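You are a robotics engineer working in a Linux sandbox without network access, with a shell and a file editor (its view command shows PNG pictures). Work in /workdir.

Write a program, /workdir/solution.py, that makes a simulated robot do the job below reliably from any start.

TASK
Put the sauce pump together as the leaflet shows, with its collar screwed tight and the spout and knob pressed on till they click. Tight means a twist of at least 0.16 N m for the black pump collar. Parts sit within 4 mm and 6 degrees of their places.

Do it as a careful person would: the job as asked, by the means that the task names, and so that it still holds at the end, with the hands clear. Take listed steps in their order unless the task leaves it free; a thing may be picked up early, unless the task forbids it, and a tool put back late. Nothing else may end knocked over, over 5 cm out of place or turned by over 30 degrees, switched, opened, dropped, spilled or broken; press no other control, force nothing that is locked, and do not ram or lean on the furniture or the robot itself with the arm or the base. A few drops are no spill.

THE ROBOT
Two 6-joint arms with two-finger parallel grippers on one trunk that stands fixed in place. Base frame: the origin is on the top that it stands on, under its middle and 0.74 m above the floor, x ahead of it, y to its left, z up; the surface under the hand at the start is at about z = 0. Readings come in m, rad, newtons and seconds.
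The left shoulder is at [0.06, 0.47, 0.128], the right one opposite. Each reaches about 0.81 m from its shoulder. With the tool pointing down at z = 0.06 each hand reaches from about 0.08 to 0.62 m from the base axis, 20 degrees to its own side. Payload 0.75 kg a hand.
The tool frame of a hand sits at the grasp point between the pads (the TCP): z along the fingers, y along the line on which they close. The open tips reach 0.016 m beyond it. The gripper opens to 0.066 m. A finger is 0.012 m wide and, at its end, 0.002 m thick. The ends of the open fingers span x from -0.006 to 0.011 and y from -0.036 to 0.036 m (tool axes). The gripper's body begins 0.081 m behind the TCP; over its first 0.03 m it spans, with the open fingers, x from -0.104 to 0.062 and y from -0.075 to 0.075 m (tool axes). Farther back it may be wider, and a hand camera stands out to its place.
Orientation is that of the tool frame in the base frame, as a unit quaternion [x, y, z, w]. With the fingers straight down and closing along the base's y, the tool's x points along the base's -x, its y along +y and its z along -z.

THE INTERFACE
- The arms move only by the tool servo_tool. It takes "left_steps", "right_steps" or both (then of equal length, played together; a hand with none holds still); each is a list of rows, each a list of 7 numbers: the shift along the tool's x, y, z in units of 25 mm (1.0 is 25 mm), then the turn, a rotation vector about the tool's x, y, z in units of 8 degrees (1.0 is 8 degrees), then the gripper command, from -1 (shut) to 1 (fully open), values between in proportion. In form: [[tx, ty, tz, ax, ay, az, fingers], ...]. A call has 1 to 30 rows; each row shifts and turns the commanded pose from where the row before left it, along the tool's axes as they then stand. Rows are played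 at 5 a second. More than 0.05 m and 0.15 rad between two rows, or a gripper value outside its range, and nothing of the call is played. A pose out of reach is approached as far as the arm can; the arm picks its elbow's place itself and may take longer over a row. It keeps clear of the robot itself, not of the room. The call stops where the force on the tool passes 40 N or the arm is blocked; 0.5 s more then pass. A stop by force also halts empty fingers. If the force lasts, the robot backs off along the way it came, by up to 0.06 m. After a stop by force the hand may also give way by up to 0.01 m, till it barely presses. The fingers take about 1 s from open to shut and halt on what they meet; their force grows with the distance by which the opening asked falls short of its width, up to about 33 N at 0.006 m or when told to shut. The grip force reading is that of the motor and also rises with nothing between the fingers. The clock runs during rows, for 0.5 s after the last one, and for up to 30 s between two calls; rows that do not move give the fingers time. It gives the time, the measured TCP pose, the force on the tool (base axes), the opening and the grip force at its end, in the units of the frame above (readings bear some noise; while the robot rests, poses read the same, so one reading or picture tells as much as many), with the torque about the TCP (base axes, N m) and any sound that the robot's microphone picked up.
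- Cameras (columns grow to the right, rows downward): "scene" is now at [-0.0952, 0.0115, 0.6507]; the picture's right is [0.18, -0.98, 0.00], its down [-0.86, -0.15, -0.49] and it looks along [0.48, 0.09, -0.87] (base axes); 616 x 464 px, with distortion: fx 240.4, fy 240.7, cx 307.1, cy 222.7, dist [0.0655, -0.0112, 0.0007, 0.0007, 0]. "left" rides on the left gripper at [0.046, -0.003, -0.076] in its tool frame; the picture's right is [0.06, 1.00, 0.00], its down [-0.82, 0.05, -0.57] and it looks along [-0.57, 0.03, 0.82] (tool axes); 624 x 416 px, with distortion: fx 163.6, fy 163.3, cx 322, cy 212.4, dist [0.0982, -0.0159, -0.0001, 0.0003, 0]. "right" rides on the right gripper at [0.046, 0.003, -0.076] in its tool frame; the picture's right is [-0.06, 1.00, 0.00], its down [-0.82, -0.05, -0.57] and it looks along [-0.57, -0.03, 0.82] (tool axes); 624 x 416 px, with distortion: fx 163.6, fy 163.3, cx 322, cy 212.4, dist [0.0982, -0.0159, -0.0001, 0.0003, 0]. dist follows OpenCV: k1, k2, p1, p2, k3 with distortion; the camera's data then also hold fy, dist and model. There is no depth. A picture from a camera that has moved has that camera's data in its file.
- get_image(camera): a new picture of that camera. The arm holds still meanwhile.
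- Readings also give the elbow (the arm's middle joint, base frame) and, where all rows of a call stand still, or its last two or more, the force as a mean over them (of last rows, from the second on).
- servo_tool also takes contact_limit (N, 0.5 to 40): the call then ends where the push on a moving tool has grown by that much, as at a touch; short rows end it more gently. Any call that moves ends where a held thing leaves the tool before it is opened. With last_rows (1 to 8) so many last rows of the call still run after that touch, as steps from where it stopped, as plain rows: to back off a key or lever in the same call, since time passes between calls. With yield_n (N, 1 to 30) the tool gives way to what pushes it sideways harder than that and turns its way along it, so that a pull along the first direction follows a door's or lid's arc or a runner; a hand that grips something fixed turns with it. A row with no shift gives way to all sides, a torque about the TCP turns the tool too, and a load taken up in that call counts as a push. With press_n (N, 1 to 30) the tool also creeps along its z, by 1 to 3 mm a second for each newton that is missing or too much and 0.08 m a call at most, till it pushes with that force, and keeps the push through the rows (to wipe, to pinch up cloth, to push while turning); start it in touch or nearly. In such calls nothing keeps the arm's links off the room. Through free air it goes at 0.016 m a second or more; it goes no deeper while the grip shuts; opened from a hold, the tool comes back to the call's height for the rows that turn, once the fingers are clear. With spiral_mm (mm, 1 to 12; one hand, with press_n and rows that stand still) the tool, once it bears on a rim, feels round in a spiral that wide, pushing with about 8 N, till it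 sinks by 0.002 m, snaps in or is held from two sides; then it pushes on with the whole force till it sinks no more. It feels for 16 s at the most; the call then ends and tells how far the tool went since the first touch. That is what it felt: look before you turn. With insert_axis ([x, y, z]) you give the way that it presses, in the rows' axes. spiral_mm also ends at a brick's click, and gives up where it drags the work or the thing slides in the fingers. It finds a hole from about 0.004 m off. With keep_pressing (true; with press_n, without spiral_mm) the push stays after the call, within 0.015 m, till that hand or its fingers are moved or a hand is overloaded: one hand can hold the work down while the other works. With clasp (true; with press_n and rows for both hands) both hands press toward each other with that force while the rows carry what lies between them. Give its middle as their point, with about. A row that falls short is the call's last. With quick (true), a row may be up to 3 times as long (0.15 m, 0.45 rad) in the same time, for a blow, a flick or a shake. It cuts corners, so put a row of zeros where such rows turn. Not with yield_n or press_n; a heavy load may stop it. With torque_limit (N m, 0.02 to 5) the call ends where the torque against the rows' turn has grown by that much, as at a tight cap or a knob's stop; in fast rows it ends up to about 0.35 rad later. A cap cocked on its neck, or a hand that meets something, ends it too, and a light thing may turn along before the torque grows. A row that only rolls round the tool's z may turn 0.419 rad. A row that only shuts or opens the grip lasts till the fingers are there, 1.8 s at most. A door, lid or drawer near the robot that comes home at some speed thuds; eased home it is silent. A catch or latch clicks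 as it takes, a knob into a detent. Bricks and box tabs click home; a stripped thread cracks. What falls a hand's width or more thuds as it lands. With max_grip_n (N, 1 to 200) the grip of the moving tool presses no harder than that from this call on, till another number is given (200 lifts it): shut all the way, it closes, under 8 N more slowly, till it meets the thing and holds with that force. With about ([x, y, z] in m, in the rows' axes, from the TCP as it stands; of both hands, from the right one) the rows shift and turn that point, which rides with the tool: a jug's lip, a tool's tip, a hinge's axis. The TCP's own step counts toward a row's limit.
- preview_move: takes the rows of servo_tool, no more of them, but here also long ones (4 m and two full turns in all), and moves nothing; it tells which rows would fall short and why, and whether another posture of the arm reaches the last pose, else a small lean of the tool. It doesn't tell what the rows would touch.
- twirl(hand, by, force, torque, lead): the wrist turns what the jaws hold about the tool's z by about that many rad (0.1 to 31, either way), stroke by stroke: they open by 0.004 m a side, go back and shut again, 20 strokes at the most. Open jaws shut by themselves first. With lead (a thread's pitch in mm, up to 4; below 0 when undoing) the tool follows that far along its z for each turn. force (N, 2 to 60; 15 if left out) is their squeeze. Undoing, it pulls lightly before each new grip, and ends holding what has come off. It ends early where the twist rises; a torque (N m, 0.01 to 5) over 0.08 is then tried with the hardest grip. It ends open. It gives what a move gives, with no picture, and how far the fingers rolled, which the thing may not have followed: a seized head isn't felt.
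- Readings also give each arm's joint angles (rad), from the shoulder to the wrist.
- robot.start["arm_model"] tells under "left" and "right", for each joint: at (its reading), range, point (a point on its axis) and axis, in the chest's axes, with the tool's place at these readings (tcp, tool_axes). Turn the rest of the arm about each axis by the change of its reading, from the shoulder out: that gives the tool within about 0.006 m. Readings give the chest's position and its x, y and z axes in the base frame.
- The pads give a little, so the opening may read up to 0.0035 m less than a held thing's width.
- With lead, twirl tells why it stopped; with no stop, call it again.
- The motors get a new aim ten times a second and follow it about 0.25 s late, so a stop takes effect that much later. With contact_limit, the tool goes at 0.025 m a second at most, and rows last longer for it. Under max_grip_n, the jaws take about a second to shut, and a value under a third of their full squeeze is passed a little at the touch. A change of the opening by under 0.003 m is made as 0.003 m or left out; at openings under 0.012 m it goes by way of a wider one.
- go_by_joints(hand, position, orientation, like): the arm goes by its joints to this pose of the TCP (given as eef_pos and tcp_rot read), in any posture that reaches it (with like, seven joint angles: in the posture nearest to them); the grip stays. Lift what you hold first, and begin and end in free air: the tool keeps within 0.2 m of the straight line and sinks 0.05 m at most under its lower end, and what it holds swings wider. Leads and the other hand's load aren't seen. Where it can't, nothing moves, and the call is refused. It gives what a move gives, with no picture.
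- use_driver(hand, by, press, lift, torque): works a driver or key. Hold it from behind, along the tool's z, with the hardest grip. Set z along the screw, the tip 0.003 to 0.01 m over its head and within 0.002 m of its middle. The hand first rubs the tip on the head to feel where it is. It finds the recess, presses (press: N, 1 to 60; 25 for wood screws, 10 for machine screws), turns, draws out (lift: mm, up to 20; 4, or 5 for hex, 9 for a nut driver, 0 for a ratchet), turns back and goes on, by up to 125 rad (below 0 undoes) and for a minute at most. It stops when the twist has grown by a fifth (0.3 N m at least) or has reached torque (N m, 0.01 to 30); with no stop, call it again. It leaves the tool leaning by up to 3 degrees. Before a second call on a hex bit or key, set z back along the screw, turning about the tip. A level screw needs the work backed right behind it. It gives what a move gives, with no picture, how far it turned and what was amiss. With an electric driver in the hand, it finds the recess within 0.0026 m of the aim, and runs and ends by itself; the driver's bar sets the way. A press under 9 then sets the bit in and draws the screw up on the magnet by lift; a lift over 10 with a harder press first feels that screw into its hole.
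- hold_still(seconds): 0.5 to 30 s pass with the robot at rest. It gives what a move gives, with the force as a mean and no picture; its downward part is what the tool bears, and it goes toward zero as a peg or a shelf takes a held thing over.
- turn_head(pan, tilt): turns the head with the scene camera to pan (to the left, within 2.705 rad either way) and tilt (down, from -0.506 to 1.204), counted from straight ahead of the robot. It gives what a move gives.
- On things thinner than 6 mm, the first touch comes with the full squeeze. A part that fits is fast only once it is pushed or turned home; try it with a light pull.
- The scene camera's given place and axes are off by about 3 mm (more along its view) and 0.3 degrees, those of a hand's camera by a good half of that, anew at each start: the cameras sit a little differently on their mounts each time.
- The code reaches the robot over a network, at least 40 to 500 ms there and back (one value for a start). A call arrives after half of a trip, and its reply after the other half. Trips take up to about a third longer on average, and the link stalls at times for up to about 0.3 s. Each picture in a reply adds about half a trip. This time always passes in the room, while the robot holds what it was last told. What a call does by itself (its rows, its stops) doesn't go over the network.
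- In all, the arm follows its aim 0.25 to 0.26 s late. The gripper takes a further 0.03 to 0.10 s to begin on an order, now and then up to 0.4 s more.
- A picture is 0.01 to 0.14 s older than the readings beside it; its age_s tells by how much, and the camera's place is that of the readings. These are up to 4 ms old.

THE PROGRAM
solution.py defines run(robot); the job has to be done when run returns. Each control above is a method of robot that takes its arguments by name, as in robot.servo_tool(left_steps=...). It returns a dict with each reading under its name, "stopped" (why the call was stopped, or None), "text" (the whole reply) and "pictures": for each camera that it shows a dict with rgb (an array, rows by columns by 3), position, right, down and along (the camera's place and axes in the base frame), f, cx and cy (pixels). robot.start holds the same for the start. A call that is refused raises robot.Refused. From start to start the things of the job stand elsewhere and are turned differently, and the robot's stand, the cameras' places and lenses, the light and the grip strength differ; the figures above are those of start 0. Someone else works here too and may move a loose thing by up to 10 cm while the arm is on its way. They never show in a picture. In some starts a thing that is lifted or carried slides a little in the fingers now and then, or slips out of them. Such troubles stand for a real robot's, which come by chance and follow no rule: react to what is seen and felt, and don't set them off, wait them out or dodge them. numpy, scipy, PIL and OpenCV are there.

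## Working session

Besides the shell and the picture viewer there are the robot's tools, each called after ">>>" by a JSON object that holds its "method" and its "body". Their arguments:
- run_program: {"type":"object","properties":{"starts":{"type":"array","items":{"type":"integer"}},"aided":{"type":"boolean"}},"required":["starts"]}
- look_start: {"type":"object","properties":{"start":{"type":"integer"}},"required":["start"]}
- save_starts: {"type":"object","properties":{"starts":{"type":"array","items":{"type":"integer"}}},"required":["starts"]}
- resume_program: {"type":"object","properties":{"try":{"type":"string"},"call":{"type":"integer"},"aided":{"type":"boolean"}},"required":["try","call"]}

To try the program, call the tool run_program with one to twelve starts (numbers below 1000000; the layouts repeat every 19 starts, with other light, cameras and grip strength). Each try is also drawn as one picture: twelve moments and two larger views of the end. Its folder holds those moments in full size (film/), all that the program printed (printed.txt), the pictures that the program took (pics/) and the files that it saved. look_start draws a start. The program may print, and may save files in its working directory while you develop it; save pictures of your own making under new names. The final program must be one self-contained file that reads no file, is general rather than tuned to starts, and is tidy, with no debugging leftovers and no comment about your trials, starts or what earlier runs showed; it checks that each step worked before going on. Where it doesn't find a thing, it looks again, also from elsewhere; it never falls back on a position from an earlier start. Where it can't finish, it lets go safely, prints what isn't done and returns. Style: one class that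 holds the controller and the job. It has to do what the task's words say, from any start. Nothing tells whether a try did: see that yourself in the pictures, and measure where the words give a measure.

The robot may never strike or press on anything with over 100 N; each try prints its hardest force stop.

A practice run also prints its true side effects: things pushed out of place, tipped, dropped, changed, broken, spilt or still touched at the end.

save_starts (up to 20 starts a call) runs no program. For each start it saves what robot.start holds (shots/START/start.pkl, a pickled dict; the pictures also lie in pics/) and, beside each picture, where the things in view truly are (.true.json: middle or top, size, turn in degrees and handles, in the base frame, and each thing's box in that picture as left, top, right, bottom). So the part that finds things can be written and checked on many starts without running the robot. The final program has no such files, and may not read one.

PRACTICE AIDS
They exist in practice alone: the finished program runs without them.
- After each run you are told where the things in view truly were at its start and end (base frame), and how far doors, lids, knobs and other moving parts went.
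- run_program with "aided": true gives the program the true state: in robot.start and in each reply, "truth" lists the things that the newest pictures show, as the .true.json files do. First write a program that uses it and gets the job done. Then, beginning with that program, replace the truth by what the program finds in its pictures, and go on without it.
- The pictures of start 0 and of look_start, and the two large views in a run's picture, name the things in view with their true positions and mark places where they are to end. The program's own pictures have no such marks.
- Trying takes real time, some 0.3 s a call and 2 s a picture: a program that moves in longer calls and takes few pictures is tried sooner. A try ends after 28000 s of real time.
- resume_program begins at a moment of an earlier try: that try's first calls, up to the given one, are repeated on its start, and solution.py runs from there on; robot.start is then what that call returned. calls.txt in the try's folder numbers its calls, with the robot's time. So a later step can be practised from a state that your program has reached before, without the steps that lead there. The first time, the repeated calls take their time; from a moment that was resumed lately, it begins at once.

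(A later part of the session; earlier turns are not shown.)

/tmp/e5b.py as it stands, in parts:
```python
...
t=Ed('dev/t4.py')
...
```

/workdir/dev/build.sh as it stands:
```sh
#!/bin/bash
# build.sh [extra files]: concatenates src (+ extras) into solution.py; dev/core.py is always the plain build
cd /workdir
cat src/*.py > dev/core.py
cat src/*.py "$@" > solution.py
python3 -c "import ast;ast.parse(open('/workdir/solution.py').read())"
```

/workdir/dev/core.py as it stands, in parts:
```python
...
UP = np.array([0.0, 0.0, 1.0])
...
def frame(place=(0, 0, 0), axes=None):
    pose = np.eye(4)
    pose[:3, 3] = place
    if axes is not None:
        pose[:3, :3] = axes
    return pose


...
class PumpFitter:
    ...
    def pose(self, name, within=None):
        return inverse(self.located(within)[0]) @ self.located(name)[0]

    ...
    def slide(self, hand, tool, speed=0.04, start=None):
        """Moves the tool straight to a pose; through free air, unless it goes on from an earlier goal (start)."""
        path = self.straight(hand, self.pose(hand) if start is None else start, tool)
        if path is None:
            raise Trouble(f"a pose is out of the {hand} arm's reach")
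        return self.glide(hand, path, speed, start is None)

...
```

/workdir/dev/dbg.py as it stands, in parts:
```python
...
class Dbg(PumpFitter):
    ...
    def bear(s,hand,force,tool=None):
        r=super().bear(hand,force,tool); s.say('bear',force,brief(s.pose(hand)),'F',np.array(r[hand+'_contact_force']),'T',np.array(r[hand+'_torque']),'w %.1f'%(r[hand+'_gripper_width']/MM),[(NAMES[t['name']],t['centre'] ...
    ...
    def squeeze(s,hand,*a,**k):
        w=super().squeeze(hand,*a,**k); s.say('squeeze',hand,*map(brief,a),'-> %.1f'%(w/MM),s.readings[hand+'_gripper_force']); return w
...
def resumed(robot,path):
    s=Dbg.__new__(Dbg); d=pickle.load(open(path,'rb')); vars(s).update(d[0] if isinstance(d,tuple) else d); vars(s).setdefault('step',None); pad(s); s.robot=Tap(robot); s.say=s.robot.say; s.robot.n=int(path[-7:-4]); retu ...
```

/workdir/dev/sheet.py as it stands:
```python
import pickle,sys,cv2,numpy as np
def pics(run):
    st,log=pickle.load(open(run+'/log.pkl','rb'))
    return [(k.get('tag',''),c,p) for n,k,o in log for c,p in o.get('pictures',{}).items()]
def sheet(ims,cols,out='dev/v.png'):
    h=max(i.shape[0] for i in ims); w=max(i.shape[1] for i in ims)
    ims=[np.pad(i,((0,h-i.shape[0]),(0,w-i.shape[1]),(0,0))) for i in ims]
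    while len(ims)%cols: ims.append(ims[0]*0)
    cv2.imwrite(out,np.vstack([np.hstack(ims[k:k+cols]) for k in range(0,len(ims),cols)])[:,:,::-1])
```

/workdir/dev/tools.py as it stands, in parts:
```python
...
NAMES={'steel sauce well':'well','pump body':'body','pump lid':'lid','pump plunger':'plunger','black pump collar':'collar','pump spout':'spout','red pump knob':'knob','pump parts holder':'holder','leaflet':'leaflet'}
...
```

```bash
cd /workdir && cat src/h_steps.py
```

```text
    # ---------------------------------------------------------------------------------- seeking

    def missing(self):
        return [name for name in SOUGHT if self.merits[name] < CERTAIN and name not in self.traces]

    def seek(self, view):
        for name in self.missing():
            self.find(view, name)

    def survey(self):
        """Finds everything, and lets both hands look round so that their errors become known."""
        for hand in SIDE:
            self.park(hand)
        for pan, tilt in GAZES:
            if self.missing():
                self.note(self.robot.turn_head(pan=pan, tilt=tilt))
                self.seek(self.look("scene"))
        self.note(self.robot.turn_head(pan=GAZES[0][0], tilt=GAZES[0][1]))
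        for hand, side in SIDE.items():
            for x, y, z, heading, tilt in LOOKOUTS:
                self.travel(hand, frame((x, side * y, z), pointing(side * heading * DEG, tilt * DEG)))
                self.seek(self.look(hand))
            self.park(hand)
        return True

    def hunt(self, name):
        """Seeks a lost thing, however it may lie, till pictures from several sides agree on it."""
        trace, views, leads, near = self.traces.setdefault(name, frame((0.3, 0, 0))), [], [], WORKTOP
        for hand in SIDE:
            self.park(hand)
        view = self.news(self.look("scene"), name)
        for eye in PAST_EYES:
            if views:
                hopes = [lead.middle for lead in leads if lead.merit > (SURE if lead.shown < 3 else LIKELY)]
                place = hopes[0] if hopes else np.r_[self.random.normal(trace[:2, 3], 0.03 * len(views)), 0.02]
                hand, tool = self.vantage(place, views)
                self.park(OTHER[hand])
                self.travel(hand, tool)
                view, near = self.look(hand), (*place[:2], 0.2)
            # The picture keeps the place that its camera had.
            self.put(eye, view.eye, np.eye(4), spread(0, 0))
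            self.attach(eye, None)
            view.eye = eye
            views.append(view)
            leads = self.ranked(views, name, leads + self.leads(view, name, near))
            best, second = (leads + 2 * [Bag(merit=0, shown=0)])[:2]
            if best.shown > 2 and best.merit > max(LIKELY, second.merit + 0.04):
                break
        if best.shown < 2 or best.merit < FOUND:
            raise Trouble(f"the {name} was not found")
        self.restore(best.outcome)
        self.merits[name] = best.merit

    def muster(self, *needed):
        """Makes sure that the places of these things are known."""
        self.review(self.look("scene"))
        for name in needed:
            if name not in self.known():
                self.hunt(self.root(name))

    def review(self, view, but=()):
        """Follows the things on the table that a picture shows to have been moved."""
        for name in self.known():
            if self.parents[name] is None and name not in but and self.support(name, view) < AMISS:
                self.doubt(name)
                self.find(view, name)

    def sight(self, hand, *names):
        """Looks at these things and at what carries them. The head checks what the hand's camera cannot confirm."""
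        watched = list(dict.fromkeys(thing for name in names for thing in (self.root(name), name)))
        view = self.look(hand, *watched)
        self.review(view, watched)
        supports = [self.support(name, view) for name in watched]
        if np.isnan(supports[0]) or np.any(np.less(supports, AMISS)):
            other = self.look("scene", *watched)
            supports = [self.support(name, view, other) for name in watched]
        for name, support in zip(watched, supports):
            if support < AMISS and (self.parents[name] is None or self.family(name) == [name]):
                if self.parents[name] in SIDE:
                    self.cov = self.loosened(name)
                else:
                    self.lose(name)
                raise Trouble(f"the {name} is not where it was expected")

    # ------------------------------------------------------------------------------------ steps

    def approach(self, hand, name, grasp):
        """Brings the open fingers round a part, looking on the way."""
        self.grips[hand] = PARTS[name].opening

        def tool(back):
            return self.pose(name) @ grasp @ frame(-back * UP)

        self.park(OTHER[hand])
        self.travel(hand, tool(STANDOFF))
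        self.sight(hand, name)
        self.slide(hand, tool(0.028))
        self.sight(hand, name)
        self.slide(hand, tool(0.006))
        for _ in range(3):
            self.slide(hand, tool(0))
            self.sight(hand, name)
            if np.linalg.norm((tool(0) - self.pose(hand))[:3, 3]) < 0.002:
                break

    def close_on(self, hand, name):
        if not -0.006 < self.squeeze(hand, 0) - PARTS[name].width < 0.003:
            raise Trouble(f"the fingers missed the {name}")

    def let_go(self, hand):
        self.bear(hand, 0)
        self.squeeze(hand, min(self.readings[hand + "_gripper_width"] + FINGER_ROOM, FULL_OPENING))
        self.slide(hand, self.pose(hand) @ frame(-STANDOFF * UP), start=self.pose(hand))

    def raise_hand(self, hand, by):
        """Lifts the tool straight up, as far as the arm can."""
        start = self.pose(hand)
        for share in (1, 0.75, 0.5, 0.25):
            path = self.straight(hand, start, shifted(start, share * by * UP))
            if path:
                self.glide(hand, path, 0.04, False)
                break

    def pick(self, name, way):
        self.approach(way.hand, name, way.grasp)
        self.close_on(way.hand, name)
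        self.attach(name, way.hand)
        self.cov = self.loosened(name, spread((1, 2, 0.7), (1.5, 1.5, 2)))
        if name not in self.clicked:
            self.raise_hand(way.hand, way.lift)
        self.look(way.hand, name)

    def seat_of(self, name, goal, level=0.0):
        """The pose of a part at this height over its goal. The lid's lip has to meet the well, however the body stands."""
        lip = name == "lid" and goal.base and level < 0.013
        base = self.pose("well") @ self.anchors["body"] if lip else self.pose(goal.base)
        return shifted(base @ goal.anchor, level * UP)

    def sits(self, name, goal, leeway=0.003):
        """Whether a part is in its place, as far as is known. On the table, it is enough that it is down."""
        seat, model = self.seat_of(name, goal), SHAPES[name]
        if goal.base is None:
            return (self.pose(name) - seat)[2, 3] < 0.012
        off = inverse(seat) @ self.pose(name)
        misses = [abs(yaw_of(off)) * model.radius * bool(model.period) / 1.5]
        if name not in self.clicked:
            misses += [np.linalg.norm(off[:2, 3]) / 2, off[2, 3] / np.clip(goal.gates[-1] / 0.006, 1, 2), lean_of(off) * model.radius]
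        return max(misses) < leeway

    def seated(self, name):
        return self.parents[name] == PARTS[name].base and any(self.sits(name, seat, 0.004) for seat in self.seats(name))

    def lower(self, name, goal):
        """Carries a held part over its place and lowers it till it is in, with a look before each gate.
        Where it catches, it is stirred, or lifted and aimed anew."""
        hand, gates, planned = goal.hand, list(goal.gates), self.pose(name, goal.hand)

        def check():
            self.sight(hand, goal.base or name, name)
            if np.linalg.norm(untwist(inverse(planned) @ self.pose(name, hand)) / spread(8, 8)) > 1:
                raise Trouble(f"the {name} has slid in the fingers")

        def tool(level):
            return self.seat_of(name, goal, level) @ self.pose(hand, name)

        def height():
            return (self.pose(name) - self.seat_of(name, goal))[2, 3]

        level, catches = gates[0] + 0.015, 0
        self.park(OTHER[hand])
        self.travel(hand, tool(gates[0] + HOVER))
        check()
        # The hand's camera tells little of a slide along its own line of sight.
        self.look("scene", name)
        self.slide(hand, tool(level))
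        aim = tool(level)
        while name not in self.clicked:
            if gates and level < gates[0] + 0.008:
                del gates[0]
                check()
                for _ in range(4):
                    if np.linalg.norm((self.pose(name) - self.seat_of(name, goal, level))[:2, 3]) > 0.0006:
                        self.trace(hand, [aim, aim := tool(level)], 0.02)
                        self.steer(hand, tool(level))
            before, level = height(), level - 0.004
            self.trace(hand, [aim, aim := tool(level)], 0.02)
            sunk = before - height()
            self.steer(hand, tool(level if sunk > 0.003 else height()))
            # The arm itself may stick for a step, so a stall counts after two, unless at the seat or with a push.
            borne = height() < 0.003 or self.readings[hand + "_contact_force"][2] > 6
            if height() > -0.006 and height() - level < (0.011 if sunk > 0.0015 else 0.003 if borne else 0.007):
                continue
            self.look(hand, name)
            if height() > -0.006 and self.sits(name, goal):
                break
            catches += 1
            if catches > 6 or height() < -0.006:
                raise Trouble(f"the {name} does not go into its place")
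            if catches % 2 and height() > 0.002:
                self.trace(hand, [aim, aim := shifted(aim, ((self.pose(hand) - aim)[2, 3] - 0.003) * UP)], 0.02)
                self.stir(hand, aim, self.pose(name), 0.003 + 0.0004 * catches, 1.5 * DEG * bool(SHAPES[name].period))
                level = height() - 0.001
            else:
                level = height() + 0.011
                gates.insert(0, level - 0.011)
                self.trace(hand, [aim, aim := tool(level)], 0.02)
            self.jostle()

    def jostle(self):
        """Allows for the little that work on the pump moves the well, and the body in it."""
        for name, play in PLAY.items():
            if name in self.family("well"):
                self.cov = self.loosened(name, play)

    def press(self, name):
        """Presses on a part with shut fingers (a grip would slip), harder and harder, till it clicks."""
        hand, touch = self.touch(name)

        def tool(above):
            return shifted(self.pose(name) @ touch, above * UP)

        self.park(OTHER[hand])
        self.grips[hand] = 0
        self.travel(hand, tool(HOVER))
        self.sight(hand, name)
        for above in (0.01, 0.006, 0.003):
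            self.slide(hand, tool(above), 0.02)
        aim = tool(0)
        for force in range(6, 59, 4):
            self.bear(hand, force, aim)
            off = (tool(0) - self.pose(hand))[:3, 3]
            if name in self.clicked or self.readings[hand + "_contact_force"][2] > 32 or off[2] > 0.005:
                break
            aim = shifted(aim, off * [0.7, 0.7, 0])
        self.bear(hand, 0)
        self.raise_hand(hand, 0.03)
        self.jostle()
        self.squeeze(hand, FULL_OPENING)
        self.sight(hand, name)

    def deliver(self, name, goals):
        """Takes a held part to the best of the goals, and lets go of it there."""
        goal = self.chosen(name, goals)
        hand, top = goal.hand, self.seat_of(name, goal, goal.gates[0] + HOVER)[2, 3]
        try:
            if name in self.clicked:
                # It is on already, and is only turned.
                true = self.pose(name) @ frame(axes=turn(2, -yaw_of(self.pose(name, goal.base))))
                self.slide(hand, true @ self.pose(hand, name), 0.02, self.pose(hand))
            else:
                self.lower(name, goal)
        except Trouble:
            if self.held(hand) and name not in self.clicked:
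                self.raise_hand(hand, max(0, top - self.pose(name)[2, 3]))
            raise
        self.put(name, goal.base, goal.anchor, spread(0.7, (0.7, 0.7, 1.5)) if goal.base else SETTLE / 2)
        self.jostle()
        self.let_go(hand)
        self.sight(hand, name)

    def empty_hands(self, but=None):
        for name in filter(None, map(self.held, SIDE)):
            if name != but:
                self.deliver(name, self.seats(name) if name in self.clicked else self.stopovers(name))

    def set_down(self, hand):
        """The last resort: lowers a held part till it bears on something, and lets go of it."""
        if self.held(hand):
            aim = self.pose(hand)
            while (self.pose(hand) - aim)[2, 3] < 0.008:
                self.trace(hand, [aim, aim := shifted(aim, -0.005 * UP)], 0.03)
            self.attach(self.held(hand), None)
            self.let_go(hand)

    def fit(self, name):
        """Takes a part to its seat, or to a stopover on the way, and tells whether it is home."""
        self.empty_hands(name)
        self.muster("well", name)
        if not self.seated(name):
            goals = self.seats(name) if name in self.clicked else self.goals(name)
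            if self.parents[name] not in SIDE:
                self.pick(name, self.chosen(name, goals))
            self.deliver(name, goals)
        if name in SNAPPING and name not in self.clicked and self.seated(name):
            self.press(name)
        return self.seated(name) and (name in self.clicked or name not in SNAPPING)

    def screw(self):
        """Turns the collar down its thread, stroke by stroke, and tells whether it is tight and home."""
        self.muster("well")
        hand, grasps = self.stroke()
        self.approach(hand, "collar", grasps[0])
        turned, bottom = 0.0, PARTS["collar"].seat[2, 3] - THREAD_LENGTH
        while turned < 1.5 * THREAD_LENGTH / THREAD_LEAD:
            self.close_on(hand, "collar")
            tools = [shifted(self.pose("collar") @ grasp, -THREAD_LEAD * STROKE_STEP * count * UP)
                     for count, grasp in enumerate(grasps)]
            count, tight = 0, False
            while count < len(tools) - 1 and not tight:
                # The steps are short once the twist begins to rise.
                steps = 1 if self.twist_on(hand) > 0.17 else 5
                self.trace(hand, tools[count:count + steps + 1], 0.1)
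                count, tight = min(count + steps, len(tools) - 1), self.twist_on(hand) > TIGHT
            turned += count * STROKE_STEP
            sunk = min(THREAD_LEAD * count * STROKE_STEP, self.anchors["collar"][2, 3] - bottom)
            self.anchors["collar"] = shifted(self.anchors["collar"], -sunk * UP)
            self.cov = self.loosened("collar", spread((0.1, 0.1, 0.5), 0.1))
            self.jostle()
            if tight:
                break
            self.squeeze(hand, PARTS["collar"].opening)
            self.trace(hand, [self.pose("collar") @ grasp for grasp in grasps[::-1]], 0.2, True)
            self.sight(hand, "collar")
            self.slide(hand, self.pose("collar") @ grasps[0])
        self.let_go(hand)
        self.sight(hand, "collar")
        return tight and self.pose("collar", "body")[2, 3] < bottom + 0.0035

    def back_off(self):
        """After a setback, empty hands open and rise out of the work."""
        for hand in SIDE:
            if not self.held(hand):
                if not self.grips[hand]:
                    self.let_go(hand)
                if self.pose(hand)[2, 3] < 0.22:
                    self.raise_hand(hand, 0.06)

    def attempt(self, step, *arguments):
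        """Runs a step; after a setback the hands back off."""
        try:
            return step(*arguments)
        except (Trouble, self.robot.Refused) as trouble:
            print("Setback:", trouble)
            if step != self.back_off:
                self.attempt(self.back_off)
            return False

    def assemble(self):
        attempts = dict.fromkeys(STEPS, 0)
        while (left := [step for step in STEPS if step not in self.done]) and attempts[left[0]] < ATTEMPTS:
            step = self.step = left[0]
            attempts[step] += 1
            if self.attempt(self.fit, step) if step in PARTS else self.attempt(self.survey if step == "survey" else self.screw):
                self.done.add(step)
        self.attempt(self.empty_hands)
        for hand in SIDE:
            self.attempt(self.set_down, hand)
            self.attempt(self.park, hand)
        print("Not done: " + ", ".join(left) if left else "The pump is assembled.")


def run(robot):
    PumpFitter(robot).assemble()
```

```bash
cd /workdir && cat dev/tools.py dev/dbg.py dev/x2.py dev/x5.py dev/x3.py dev/sum.sh dev/tr.py dev/lk.py dev/ol.py; ls runs | tail -5; ls runs/026_start2 | head -30
```

```text
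# ---- practice only
import pickle, time, json
np.set_printoptions(precision=4, suppress=True, linewidth=200)
NAMES={'steel sauce well':'well','pump body':'body','pump lid':'lid','pump plunger':'plunger','black pump collar':'collar','pump spout':'spout','red pump knob':'knob','pump parts holder':'holder','leaflet':'leaflet'}
CENTRE={'well':(0,0,.0475),'body':(0,0,.057),'lid':(0,0,.012),'plunger':(0,0,.072),'collar':(0,0,.01),'spout':(.0375,0,.015),'knob':(0,0,.014),'holder':(0,0,.026),'leaflet':(0,0,.1325)}
def truth_error(s,things,names=None):
    out={}
    for t in things:
        n=NAMES.get(t['name'])
        if n in s.known() and (names is None or n in names):
            T=s.pose(n); p=SHAPES[n].period
            dy=(yaw_of(T)-t['yaw']*DEG+p/2)%p-p/2 if p else 0
            out[n]=np.r_[(mapped(T,np.array(CENTRE[n]))-t['centre'])/MM,dy/DEG,lean_of(T)/DEG-t['tilt']]
    return out
def show(e): return ' '.join('%s(%s)'%(n,' '.join('%.1f'%a for a in v)) for n,v in e.items())
def overlay(s,view,k=2,names=None):
    im=cv2.resize(view.rgb.astype(np.uint8),None,fx=k,fy=k,interpolation=cv2.INTER_CUBIC)
    names=names or s.known()
    if not names: return im
    m=s.marks(view,names,s.state)
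    if len(m.points):
        p=s.projected(view,m,s.state); v=getattr(view,'verdicts',{})
        for u,o in zip(p.places,m.owners):
            q=v.get(names[o]); col=(0,255,255) if q is None else (0,255,0) if q>SURE else (255,0,255)
            cv2.circle(im,tuple(int(a) for a in np.round(((u+.5)*k-.5)*8)),8,col,-1,cv2.LINE_AA,3)
    return im
def pad(s):
    vars(s).setdefault('album',[])
    if PAST_EYES[0] in s.slots: return
    n=len(s.state); m=n+6*len(PAST_EYES)
    for k,e in enumerate(PAST_EYES): s.slots[e]=slice(n+6*k,n+6*k+6)
    s.state=np.r_[s.state,np.zeros(m-n)]; c=np.zeros((m,m)); c[:n,:n]=s.cov; s.cov=c
    s.traces={k:frame(v) for k,v in s.traces.items()}

import functools, traceback
class Tap:
    """passes calls on to the robot and logs them"""
    def __init__(s,robot): s.r=robot; s.start=robot.start; s.Refused=robot.Refused; s.n=0; s.f=open('log.txt','w'); s.truth={}; s.depth=0; s.t=0
    def say(s,*a): print('%3d %5.0f %s'%(s.n,s.t,' '*s.depth),*a,file=s.f,flush=True)
    def __getattr__(s,k):
        def call(**kw):
            o=getattr(s.r,k)(**kw); s.n+=1; s.t=o.get('time_s',s.t); s.last=o
            extra=[l for l in o.get('text','').split('\n') if l.strip() and not l.startswith(('left_','right_','time_s','chest','head pan')) and 'joints allow' not in l]
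            if k!='get_image' and (o.get('stopped') or extra): s.say('>>',k,o.get('stopped'),' / '.join(extra)[:500])
            return o
        return call
def brief(a):
    if isinstance(a,(str,int)): return str(a)
    if isinstance(a,float): return '%.4g'%a
    if isinstance(a,np.ndarray) and a.shape==(4,4): return '[%s y%.0f l%.1f]'%(' '.join('%.1f'%v for v in a[:3,3]/MM),yaw_of(a)/DEG,lean_of(a)/DEG)
    if isinstance(a,Bag): return '{'+' '.join('%s=%s'%(k,'h%.0f t%.0f z%.1f'%(np.arctan2(-v[0,1],v[1,1])/DEG,np.arctan2(-v[2,0],-v[2,2])/DEG,mapped(v,PAD)[2]/MM) if k=='grasp' else brief(v)) for k,v in vars(a).items() if k in('cost','hand','grasp','merit','shown','pose','base') or k=='anchor' and getattr(a,'base',1) is None)+'}'
    if isinstance(a,list) and a and hasattr(a[0],'shown'): return ' '.join(map(brief,a[:3]))
    if a is None or isinstance(a,(bool,np.bool_)): return str(a)
    return '.'
QUIET=set('candidates weigh leads news picking listen seated judged refitted attempt empty_hands home support seat_of jostle chosen review snapshot restore placing steer read_pose note follow held load known family true_tool joints_for located pose put attach loosened shoot balls in_sight marks projected guesses refined fitted accept hue verdicts sightings gap play aim_for lose_aim straight room grasp reach_cost crowding_cost seats look glide trace bear slide sight seek squeeze root missing twist_on muster close_on'.split())
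class Dbg(PumpFitter):
    def __init__(s,robot):
        super().__init__(Tap(robot)); s.say=s.robot.say
    def look(s,camera,*watched):
        before=s.dump(); v=super().look(camera,*watched); n=s.robot.n; tr=s.robot.last.get('truth',[])
        pickle.dump((before,camera,watched,s.robot.last),open('look%03d.pkl'%n,'wb'))
        cv2.imwrite('o%03d.jpg'%n,overlay(s,v)[:,:,::-1],[1,88])
        e=truth_error(s,tr); ref=e.get('well',np.zeros(5))*[1,1,0,0,0]
        s.say('look',camera,' '.join('%s:%.2f'%kv for kv in v.verdicts.items()),'| err',show({k:a-ref for k,a in e.items() if k in watched and k!='well'}))
        for k in watched:
            p=s.parents.get(k)
            if p in SIDE: s.say('   in hand',k,'grip pt',np.round(mapped(s.pose(k,p),PARTS[k].grip)/MM,1),'axis',np.round(s.pose(k,p)[:3,2],3),'world',brief(s.pose(k)))
            elif p: s.say('   on',p,k,brief(s.pose(k,p)))
        return v
    def dump(s):
        import copy
        return copy.deepcopy({k:({a:b for a,b in v.items() if a not in('pictures','truth')} if k=='readings' else v) for k,v in vars(s).items() if k not in('robot','say','album','rng')})
    def glide(s,hand,path,speed,free=True):
        r=super().glide(hand,path,speed,free); a=chain(hand,path[-1])[0]; b=s.read_pose(hand)
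        s.say('glide' if free else 'push ',hand,'z %.1f'%(s.pose(hand)[2,3]/MM),'err',np.round((b[:3,3]-a[:3,3])/MM,1),'%.1f'%(np.linalg.norm(untwist(inverse(a)@b)[3:])/DEG),'F',np.array(r[hand+'_contact_force']),'w %.1f'%(r[hand+'_gripper_width']/MM),'T %.2f'%s.twist_on(hand)); return r
    def bear(s,hand,force,tool=None):
        r=super().bear(hand,force,tool); s.say('bear',force,brief(s.pose(hand)),'F',np.array(r[hand+'_contact_force']),'T',np.array(r[hand+'_torque']),'w %.1f'%(r[hand+'_gripper_width']/MM),[(NAMES[t['name']],t['centre'],t['tilt']) for t in r.get('truth',[]) if NAMES[t['name']] in ('plunger',s.step)]); return r
    def play(s,hand,aims):
        r=super().play(hand,aims); pickle.dump((s.robot.n,hand,s.aims[hand],s.joints[hand],r[hand+'_contact_force'],r[hand+'_torque'],s.load(hand),hand in s.astray,s.ways[hand].copy(),s.trims[hand].copy(),s.grips[hand]),open('motor.pkl','ab')); return r
    def squeeze(s,hand,*a,**k):
        w=super().squeeze(hand,*a,**k); s.say('squeeze',hand,*map(brief,a),'-> %.1f'%(w/MM),s.readings[hand+'_gripper_force']); return w
def wrap(name):
    f=getattr(PumpFitter,name)
    def g(s,*a,**k):
        s.say(name,*map(brief,a)); s.robot.depth+=1; t=time.process_time()
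        if s.robot.depth<=4 and name not in('plan','sits','later_cost','stopovers','find','ranked'): pickle.dump(s.dump(),open('state%03d.pkl'%s.robot.n,'wb'))
        try: r=f(s,*a,**k)
        except Exception as e: s.robot.depth-=1; s.say('!!',name,repr(e)); raise
        s.robot.depth-=1
        if r is not None: s.say('=',name,brief(r),'%.1fs'%(time.process_time()-t))
        return r
    setattr(Dbg,name,g)
for _n,_f in list(vars(PumpFitter).items()):
    if callable(_f) and not isinstance(_f,staticmethod) and not _n.startswith('_') and _n not in QUIET: wrap(_n)
def resumed(robot,path):
    s=Dbg.__new__(Dbg); d=pickle.load(open(path,'rb')); vars(s).update(d[0] if isinstance(d,tuple) else d); vars(s).setdefault('step',None); pad(s); s.robot=Tap(robot); s.say=s.robot.say; s.robot.n=int(path[-7:-4]); return s

def run(robot):
    s=Dbg(robot)
    try: s.assemble()
    except Exception as e: s.say(traceback.format_exc()); print('CRASH',repr(e))
    s.say('END',[(NAMES[t['name']],t['centre'],t['yaw'],t['tilt']) for t in s.robot.last.get('truth',[])])

class Clumsy(Dbg):
    """practice only: drops or lays down parts on purpose, then lets the program recover"""
    def spoil(s,name,mode):
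        rng=s.rng; s.say('SPOIL',name,mode)
        if mode=='drop':
            s.pick(name,s.chosen(name,s.goals(name))); hand=s.parents[name]; a,b=s.pose(name)[:3,3],s.pose('well')[:3,3]
            for _ in range(500):
                p=a+(b-a)*rng.uniform(.1,.9)+rng.normal(0,.03,3); p[2]=rng.uniform(.05,.16)
                P=frame(p,turn(2,rng.uniform(0,7))@turn(0,rng.choice([0,25])*DEG*(name!='lid'))@turn(2,rng.uniform(0,7))); tool=P@s.pose(hand,name); j=s.joints_for(hand,tool)
                if j is not None and s.reach_cost(hand,tool,.04)<.6 and s.room(hand,[j],None,(name,s.pose(name,hand)))[0]>.012: break
            s.travel(hand,tool); s.lose(name); s.grips[hand]=FULL_OPENING
            s.slide(hand,shifted(tool,[rng.normal(0,.01),rng.normal(0,.01),.03]),.08); s.squeeze(hand,FULL_OPENING)
        else:
            for k in mode:
                s.muster(name); G=s.stopovers(name,SHAPES[name].rests[k]); s.pick(name,s.chosen(name,G)); s.deliver(name,G)
            s.lose(name); s.traces[name]=frame(s.traces[name][:3,3]+[rng.normal(0,.04),rng.normal(0,.04),.12])
        s.say('SPOILT',name,[(t['centre'],t['tilt']) for t in s.robot.last.get('truth',[]) if NAMES.get(t['name'])==name])
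    def fit(s,name):
        if name in s.todo: s.muster('well',name); s.spoil(name,s.todo.pop(name))
        return super().fit(name)
def run(robot):
    s=Clumsy(robot); seed=int(robot.start['pictures']['scene']['rgb'].sum()); s.rng=np.random.default_rng(seed)
    s.todo=eval(open('/workdir/dev/todo.txt').read())
    try: s.assemble()
    except Exception as e: s.say(traceback.format_exc()); print('CRASH',repr(e))
    s.say('END',[(NAMES[t['name']],t['centre'],t['yaw'],t['tilt']) for t in s.robot.last.get('truth',[])])

def run(robot):
    s=resumed(robot,'/workdir/runs/014_start10/state357.pkl'); hand='right'
    s.look(hand,'knob')
    for f in (10,14,18,22,26,30,34,38,42,46):
        s.bear(hand,f)
        if s.clicks: break
    s.look(hand,'knob')
#!/bin/bash
for d in "$@"; do echo "== $d"; grep '>>\|!!\|= find False\|pick \|END\|stir\|= sits False' $d/log.txt | grep -v '!! fit\|!! assemble\|!! approach\|!! pick\|!! deliver' | sed 's/  */ /g; s/\[[-0-9. yl]*\] \[[-0-9. yl]*\]//; s/servo_tool None //' | cut -c1-${W:-150}; done
import sys,glob,pickle
sys.path.insert(0,'/workdir/dev')
import core,types
sys.modules['<run_path>']=core
import __main__
run=sys.argv[1]; keys=sys.argv[2].split(','); lo=int(sys.argv[3]) if len(sys.argv)>3 else 0; hi=int(sys.argv[4]) if len(sys.argv)>4 else 9999
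for f in sorted(glob.glob(run+'/look*.pkl')):
    n=int(f[-7:-4])
    if lo<=n<=hi:
        b,c,w,r=pickle.load(open(f,'rb'))
        print(n,' | '.join('%s %s y%s t%s'%(k,t['centre'],t['yaw'],t['tilt']) for k in keys for t in r.get('truth',[]) if t['name'].endswith(k)))
import sys,glob,pickle,importlib
sys.path.insert(0,'/workdir/dev')
exec(open('/workdir/dev/core.py').read()); exec(open('/workdir/dev/tools.py').read())
from sheet import sheet as tile
class Replay:
    def __init__(s,r): s.r=r
    def get_image(s,camera): return s.r
def load(run,n,cls=None):
    b,c,w,r=pickle.load(open('%s/look%03d.pkl'%(run,n),'rb'))
    s=(cls or PumpFitter).__new__(cls or PumpFitter); vars(s).update(b); s.robot=Replay(r); vars(s).setdefault('step',None); pad(s); return s,c,w,r
def looks(run): return sorted(int(f.split('look')[-1][:-4]) for f in glob.glob(run+'/look*.pkl'))
def crop(s,v,name,k=5,size=500,marks=True):
    P=mapped(inverse(s.pose(v.eye))@s.pose(name),SHAPES[name].skin); u=pixels(v,P); c=(u.min(0)+u.max(0))/2; k=min(k*2,size*0.85/max(np.ptp(u,axis=0)))
    M=np.array([[k,0,size/2-k*c[0]],[0,k,size/2-k*c[1]]]); im=cv2.warpAffine(v.rgb.astype(np.uint8),M,(size,size),flags=cv2.INTER_CUBIC)
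    if marks:
        m=s.marks(v,[name],s.state)
        if len(m.points):
            for p in s.projected(v,m,s.state).places: cv2.circle(im,tuple(int(a) for a in np.round((M@[*p,1])*8)),10,(0,255,0),-1,cv2.LINE_AA,3)
    return im
import sys,cv2,numpy as np
sys.path.insert(0,'/workdir/dev')
from sheet import sheet as tile
run=sys.argv[1]; ims=[]
for n in sys.argv[2:]:
    im=cv2.imread('%s/o%03d.jpg'%(run,int(n)))[:,:,::-1].copy(); im=im[40:680,224:1024].copy() if im.shape[0]==832 else cv2.resize(im,(800,640)); cv2.putText(im,n,(10,30),0,1,(255,255,0),2); ims.append(im)
tile(ims,2,'/workdir/dev/v.png')
024_start8
025_start69
025_start70
026_start1
026_start2
calls.txt
film
film.png
log.txt
look006.pkl
look008.pkl
look011.pkl
look013.pkl
look015.pkl
look018.pkl
look020.pkl
look022.pkl
look024.pkl
look026.pkl
look028.pkl
look031.pkl
look034.pkl
look036.pkl
look037.pkl
look041.pkl
look063.pkl
look076.pkl
look080.pkl
look081.pkl
look085.pkl
look087.pkl
look090.pkl
look093.pkl
look095.pkl
look096.pkl
```

```bash
cd /workdir && awk '$1>=186 && $1<=220' runs/026_start2/log.txt | cut -c1-220; python3 dev/tr.py runs/026_start2 lid,body,plunger 190 220; python3 dev/ol.py runs/026_start2 200 211 215 216
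```

```text
186   450      push  right z 240.5 err [-0.4 -0.2 -2.1] 0.5 F [ 3.9 17.5  2.8] w 10.9 T 0.04
187   452      push  right z 237.5 err [-0.3  0.5 -1.1] 0.2 F [ 3.2 16.3  2.5] w 10.9 T 0.06
188   454      push  right z 233.7 err [-0.4 -0.  -0.8] 0.2 F [ 3.6 17.   2.1] w 10.9 T -0.02
189   456      push  right z 232.8 err [-0.7 -0.5  2.3] 0.4 F [1.2 7.6 2.2] w 10.9 T 0.01
190   457      push  right z 226.4 err [-0.2  0.8 -0.2] 0.5 F [0.5 4.6 3.3] w 10.9 T 0.08
191   459      push  right z 221.9 err [-0.3  0.5 -0.7] 0.4 F [ 0.7  5.5 -0.4] w 10.9 T 0.08
192   461      push  right z 218.1 err [-0.4 -0.8 -0.5] 0.3 F [-1.1 -5.9 -2.6] w 10.9 T 0.00
193   462      push  right z 214.5 err [-0.2  0.3 -0.1] 0.1 F [0.  6.2 2.1] w 10.9 T 0.08
194   464      push  right z 212.4 err [-0.1  0.6  1.9] 0.3 F [0.  4.5 3.1] w 10.9 T 0.10
195   466      push  right z 206.7 err [0.1 0.3 0.1] 0.2 F [-0.8  0.3  2.7] w 10.9 T -0.01
196   468      push  right z 201.1 err [ 0.3 -0.1 -1.5] 0.3 F [-0.5  3.2  1.7] w 10.9 T -0.00
197   469      push  right z 197.6 err [ 0.1 -0.  -1. ] 0.1 F [-0.6  1.4  2.3] w 10.9 T 0.02
198   471      push  right z 195.2 err [0.3 0.2 0.6] 0.3 F [-1.1  2.6  3. ] w 10.9 T 0.04
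199   472      push  right z 192.4 err [0.4 0.1 1.8] 0.2 F [-0.8  1.8  3. ] w 10.9 T 0.11
200   474      push  right z 188.4 err [ 0.2 -0.3  1.9] 0.3 F [0.  1.8 3.9] w 10.9 T 0.01
201   475      push  right z 183.0 err [-0.1 -0.1  0.4] 0.2 F [-1.2 -2.8  0.2] w 10.9 T 0.04
202   477      push  right z 179.5 err [0.  0.3 1. ] 0.2 F [-0.4  0.1  2.9] w 10.9 T 0.03
203   478      push  right z 174.9 err [ 0.2 -0.3  0.3] 0.2 F [-0.7  2.7  2.2] w 10.9 T 0.02
204   480      push  right z 172.1 err [0.4 0.1 1.5] 0.1 F [-1.9  1.6  3. ] w 10.9 T 0.09
205   481      push  right z 166.8 err [0.1 0.  0.3] 0.3 F [0.1 2.6 2.7] w 10.9 T 0.02
206   483      push  right z 162.6 err [ 0.2 -0.1  0.1] 0.2 F [0.  1.1 2.7] w 10.9 T -0.00
207   484      push  right z 158.7 err [0.2 0.  0.1] 0.2 F [-1.   1.8  3. ] w 10.9 T 0.09
208   486      push  right z 153.5 err [ 0.1  0.2 -1.1] 0.1 F [-0.4  1.9  3.4] w 10.9 T 0.02
209   488      push  right z 151.3 err [-0.   0.1  0.7] 0.2 F [-0.5  1.7  4.8] w 10.9 T 0.02
210   489      push  right z 151.1 err [0.1 0.5 4.3] 1.1 F [-1.3  4.9  9.6] w 10.9 T 0.17
211   489      look right holder:0.88 leaflet:0.74 body:0.81 lid:0.79 plunger:0.85 spout:0.78 | err plunger(2.4 -0.7 -0.1 0.0 0.5)
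211   489         in hand plunger grip pt [-1.7  0.5  8.4] axis [-0.787  0.014 -0.616] world [338.5 1.3 25.9 y79 l1.5]
211   489      sits plunger {base=body cost=1.478 hand=right}
211   489      = sits True 0.0s
211   489     let_go right
212   493      bear 0 [329.0 0.7 146.3 y-11 l126.8] F [-1.7 -5.1 -0.2] T [0.11 0.1  0.06] w 10.9 [('plunger', [0.336, 0.002, 0.099], 2)]
213   496      squeeze right 0.0319 -> 31.9 0.0
214   499      push  right z 180.5 err [ 2.8 -2.4  0.4] 0.9 F [ 1.6  0.4 -4.5] w 31.9 T 0.00
215   499     look right well:0.87 holder:0.87 leaflet:0.82 body:0.70 lid:0.42 plunger:0.85 spout:0.81 | err plunger(-0.5 0.2 -0.8 0.0 -0.3)
215   499        on body plunger [-31.1 0.0 13.4 y60 l0.3]
215   499    sits plunger {base=body cost=0} 0.004
215   499    = sits True 0.0s
215   499   = fit True 40.8s
216   499   look scene holder:0.86 leaflet:0.89 lid:0.29 collar:0.90 spout:0.88 knob:0.88 | err 
216   499   doubt well
216   499   find {} well
216   499   SPOIL collar [1]
217   499   look scene holder:0.86 leaflet:0.89 lid:0.26 collar:0.89 spout:0.88 knob:0.88 | err 
217   499   doubt well
217   499   find {} well
217   499   stopovers collar [0.0 0.0 20.3 y0 l90.0]
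217   499   = stopovers . 0.2s
217   499   plan collar .
217   499   = plan {cost=1.147 hand=left grasp=h-75 t45 z12.0} 1.1s
217   499   pick collar {cost=1.147 hand=left grasp=h-75 t45 z12.0}
217   499    approach left collar [-1.5 5.5 20.5 y-75 l135.0]
217   499     park right
217   499      travel right [260.0 -500.0 330.0 y0 l180.0]
218   512       glide right z 332.5 err [-0.1  0.1  2.4] 0.2 F [ 5.9 -0.8  4.8] w 31.9 T -0.07
218   512     travel left [224.1 -154.8 59.4 y-103 l135.0]
220   521      glide left z 62.1 err [1.5 0.  2.7] 0.6 F [ 1.1 -0.7  3.8] w 60.5 T -0.14
211 lid [0.364, 0.013, 0.1] y19.0 t0 | body [0.363, 0.013, 0.069] y18.0 t0 | plunger [0.333, 0.004, 0.098] y-157.0 t1
215 lid [0.365, 0.009, 0.124] y12.0 t15 | body [0.365, 0.013, 0.069] y19.0 t0 | plunger [0.335, 0.003, 0.098] y-158.0 t1
216 lid [0.365, 0.009, 0.124] y12.0 t15 | body [0.365, 0.013, 0.069] y19.0 t0 | plunger [0.335, 0.003, 0.098] y-158.0 t1
217 lid [0.365, 0.009, 0.124] y12.0 t15 | body [0.365, 0.013, 0.069] y19.0 t0 | plunger [0.335, 0.003, 0.098] y-158.0 t1[ WARN:0@0.007] global loadsave.cpp:275 findDecoder imread_('runs/026_start2/o200.jpg'): can't open/read file: check file path/integrity
Traceback (most recent call last):
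  File "/workdir/dev/ol.py", line 6, in <module>
    im=cv2.imread('%s/o%03d.jpg'%(run,int(n)))[:,:,::-1].copy(); im=im[40:680,224:1024].copy() if im.shape[0]==832 else cv2.resize(im,(800,640)); cv2.putText(im,n,(10,30),0,1,(255,255,0),2); ims.append(im)
       ~~~~~~~~~~~~~~~~~~~~~~~~~~~~~~~~~~~~~~~^^^^^^^^^^
TypeError: 'NoneType' object is not subscriptable
```

```bash
cd /workdir && python3 dev/ol.py runs/026_start2 211 215 216; ls runs/026_start2/film; grep -n "" runs/026_start2/calls.txt | sed -n 208,218p | cut -c1-200
```

```text
00_0s.png
01_37s.png
02_86s.png
03_124s.png
04_174s.png
05_253s.png
06_320s.png
07_481s.png
08_533s.png
09_543s.png
10_549s.png
11_568s.png
208:208 486.1 s servo_tool
209:209 487.6 s servo_tool
210:210 489.1 s servo_tool
211:211 489.6 s get_image
212:212 492.8 s servo_tool
213:213 495.9 s servo_tool
214:214 498.7 s servo_tool
215:215 499.1 s get_image
216:216 501.0 s get_image
217:217 502.9 s get_image
218:218 511.6 s servo_tool
```

View /workdir/dev/v.png

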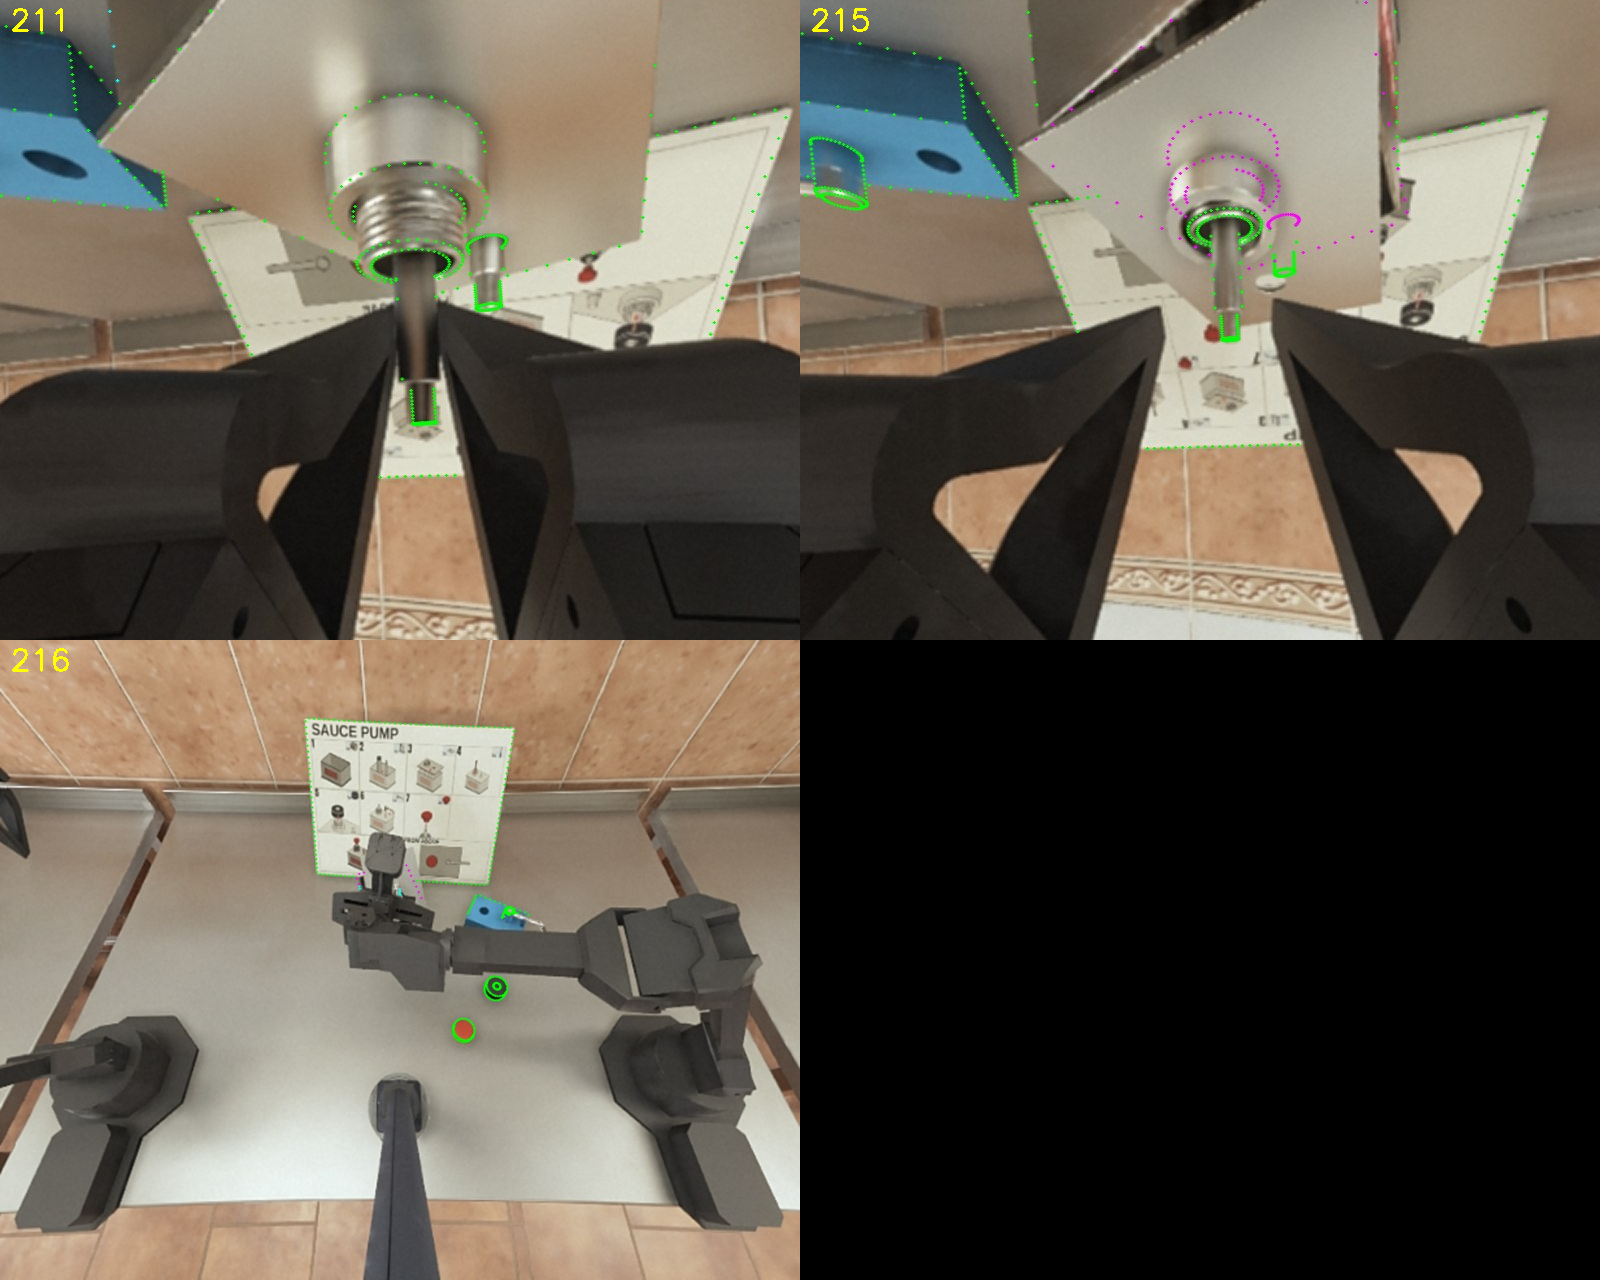

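View /workdir/runs/026_start2/film/07_481s.png

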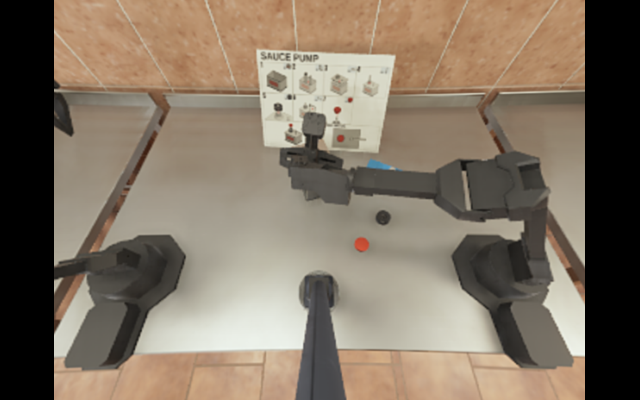

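```bash
cd /workdir && cat > dev/x3.py <<'EOF'

def run(robot):
    s=resumed(robot,'/workdir/runs/026_start2/state211.pkl'); hand='right'
    def rep(tag): print(tag,s.robot.n,[(NAMES[t['name']],t['centre'],t['yaw'],t['tilt']) for t in s.robot.last.get('truth',[]) if NAMES.get(t['name']) in('lid','plunger','body')],s.robot.last.get('heard'),s.robot.last[hand+'_contact_force'])
    s.bear(hand,0); rep('bear')
    s.squeeze(hand,0.0319); rep('open')
    for k in range(6):
        s.slide(hand,s.pose(hand)@frame(-0.01*UP),start=s.pose(hand)); rep('back')
EOF
dev/build.sh dev/tools.py dev/dbg.py dev/x3.py
```

```text
(no output)
```

>>> {"method": "resume_program", "body": {"try": "026_start2", "call": 211, "aided": true}}

```text
start 2: the program ran to its end; ended at 506 s after 8 calls; force stops 0; side effects: none; picture: runs/027_start2/film.png
truly, at the start (base frame, m): steel sauce well middle [0.362, 0.013, 0.048], turned -162.0 degrees; pump body middle [0.381, 0.271, 0.057], turned -13.0 degrees; pump lid middle [0.126, 0.048, 0.012], turned 92.0 degrees; pump plunger middle [0.379, -0.189, 0.078], turned -116.0 degrees; black pump collar middle [0.213, -0.196, 0.01], turned 39.0 degrees; pump spout middle [0.34, -0.268, 0.05], turned -116.0 degrees; red pump knob middle [0.127, -0.121, 0.014], turned 91.0 degrees; pump parts holder middle [0.365, -0.216, 0.026], turned -116.0 degrees; leaflet middle [0.588, -0.015, 0.133], turned -95.0 degrees
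truly, at the end (base frame, m): steel sauce well middle [0.362, 0.013, 0.048], turned -162.0 degrees; pump body middle [0.363, 0.013, 0.069], turned 18.0 degrees; pump lid middle [0.364, 0.013, 0.1], turned 19.0 degrees; pump plunger middle [0.334, 0.004, 0.098], turned -157.0 degrees; black pump collar middle [0.213, -0.196, 0.01], turned 39.0 degrees; pump spout middle [0.34, -0.268, 0.05], turned -116.0 degrees; red pump knob middle [0.125, -0.121, 0.014], turned 91.0 degrees; pump parts holder middle [0.365, -0.216, 0.026], turned -116.0 degrees; leaflet middle [0.588, -0.015, 0.133], turned -95.0 degrees
bear 212 [('body', [0.363, 0.013, 0.069], 18.0, 0), ('lid', [0.364, 0.013, 0.1], 19.0, 0), ('plunger', [0.334, 0.004, 0.098], -157.0, 1)] None [-3.4, -8.0, 2.8]
open 213 [('body', [0.363, 0.013, 0.069], 18.0, 0), ('lid', [0.364, 0.013, 0.1], 19.0, 0), ('plunger', [0.334, 0.004, 0.098], -157.0, 1)] None [-1.5, -4.7, 1.7]
back 214 [('body', [0.363, 0.013, 0.069], 18.0, 0), ('lid', [0.364, 0.013, 0.1], 19.0, 0), ('plunger', [0.334, 0.004, 0.098], -157.0, 1)] None [0.2, 1.1, -5.1]
back 215 [('body', [0.363, 0.013, 0.069], 18.0, 0), ('lid', [0.364, 0.013, 0.1], 19.0, 0), ('plunger', [0.334, 0.004, 0.098], -157.0, 1)] None [0.6, 2.3, -4.5]
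back 216 [('body', [0.363, 0.013, 0.069], 18.0, 0), ('lid', [0.364, 0.013, 0.1], 19.0, 0), ('plunger', [0.334, 0.004, 0.098], -157.0, 1)] None [0.3, 1.1, -5.3]
back 217 [('body', [0.363, 0.013, 0.069], 18.0, 0), ('lid', [0.364, 0.013, 0.1], 19.0, 0), ('plunger', [0.334, 0.004, 0.098], -157.0, 1)] None [0.3, 0.6, -4.8]
back 218 [('body', [0.363, 0.013, 0.069], 18.0, 0), ('lid', [0.364, 0.013, 0.1], 19.0, 0), ('plunger', [0.334, 0.004, 0.098], -157.0, 1)] None [0.6, 0.2, -4.1]
back 219 [('body', [0.363, 0.013, 0.069], 18.0, 0), ('lid', [0.364, 0.013, 0.1], 19.0, 0), ('plunger', [0.334, 0.004, 0.098], -157.0, 1)] None [0.2, 4.3, -2.5]
```

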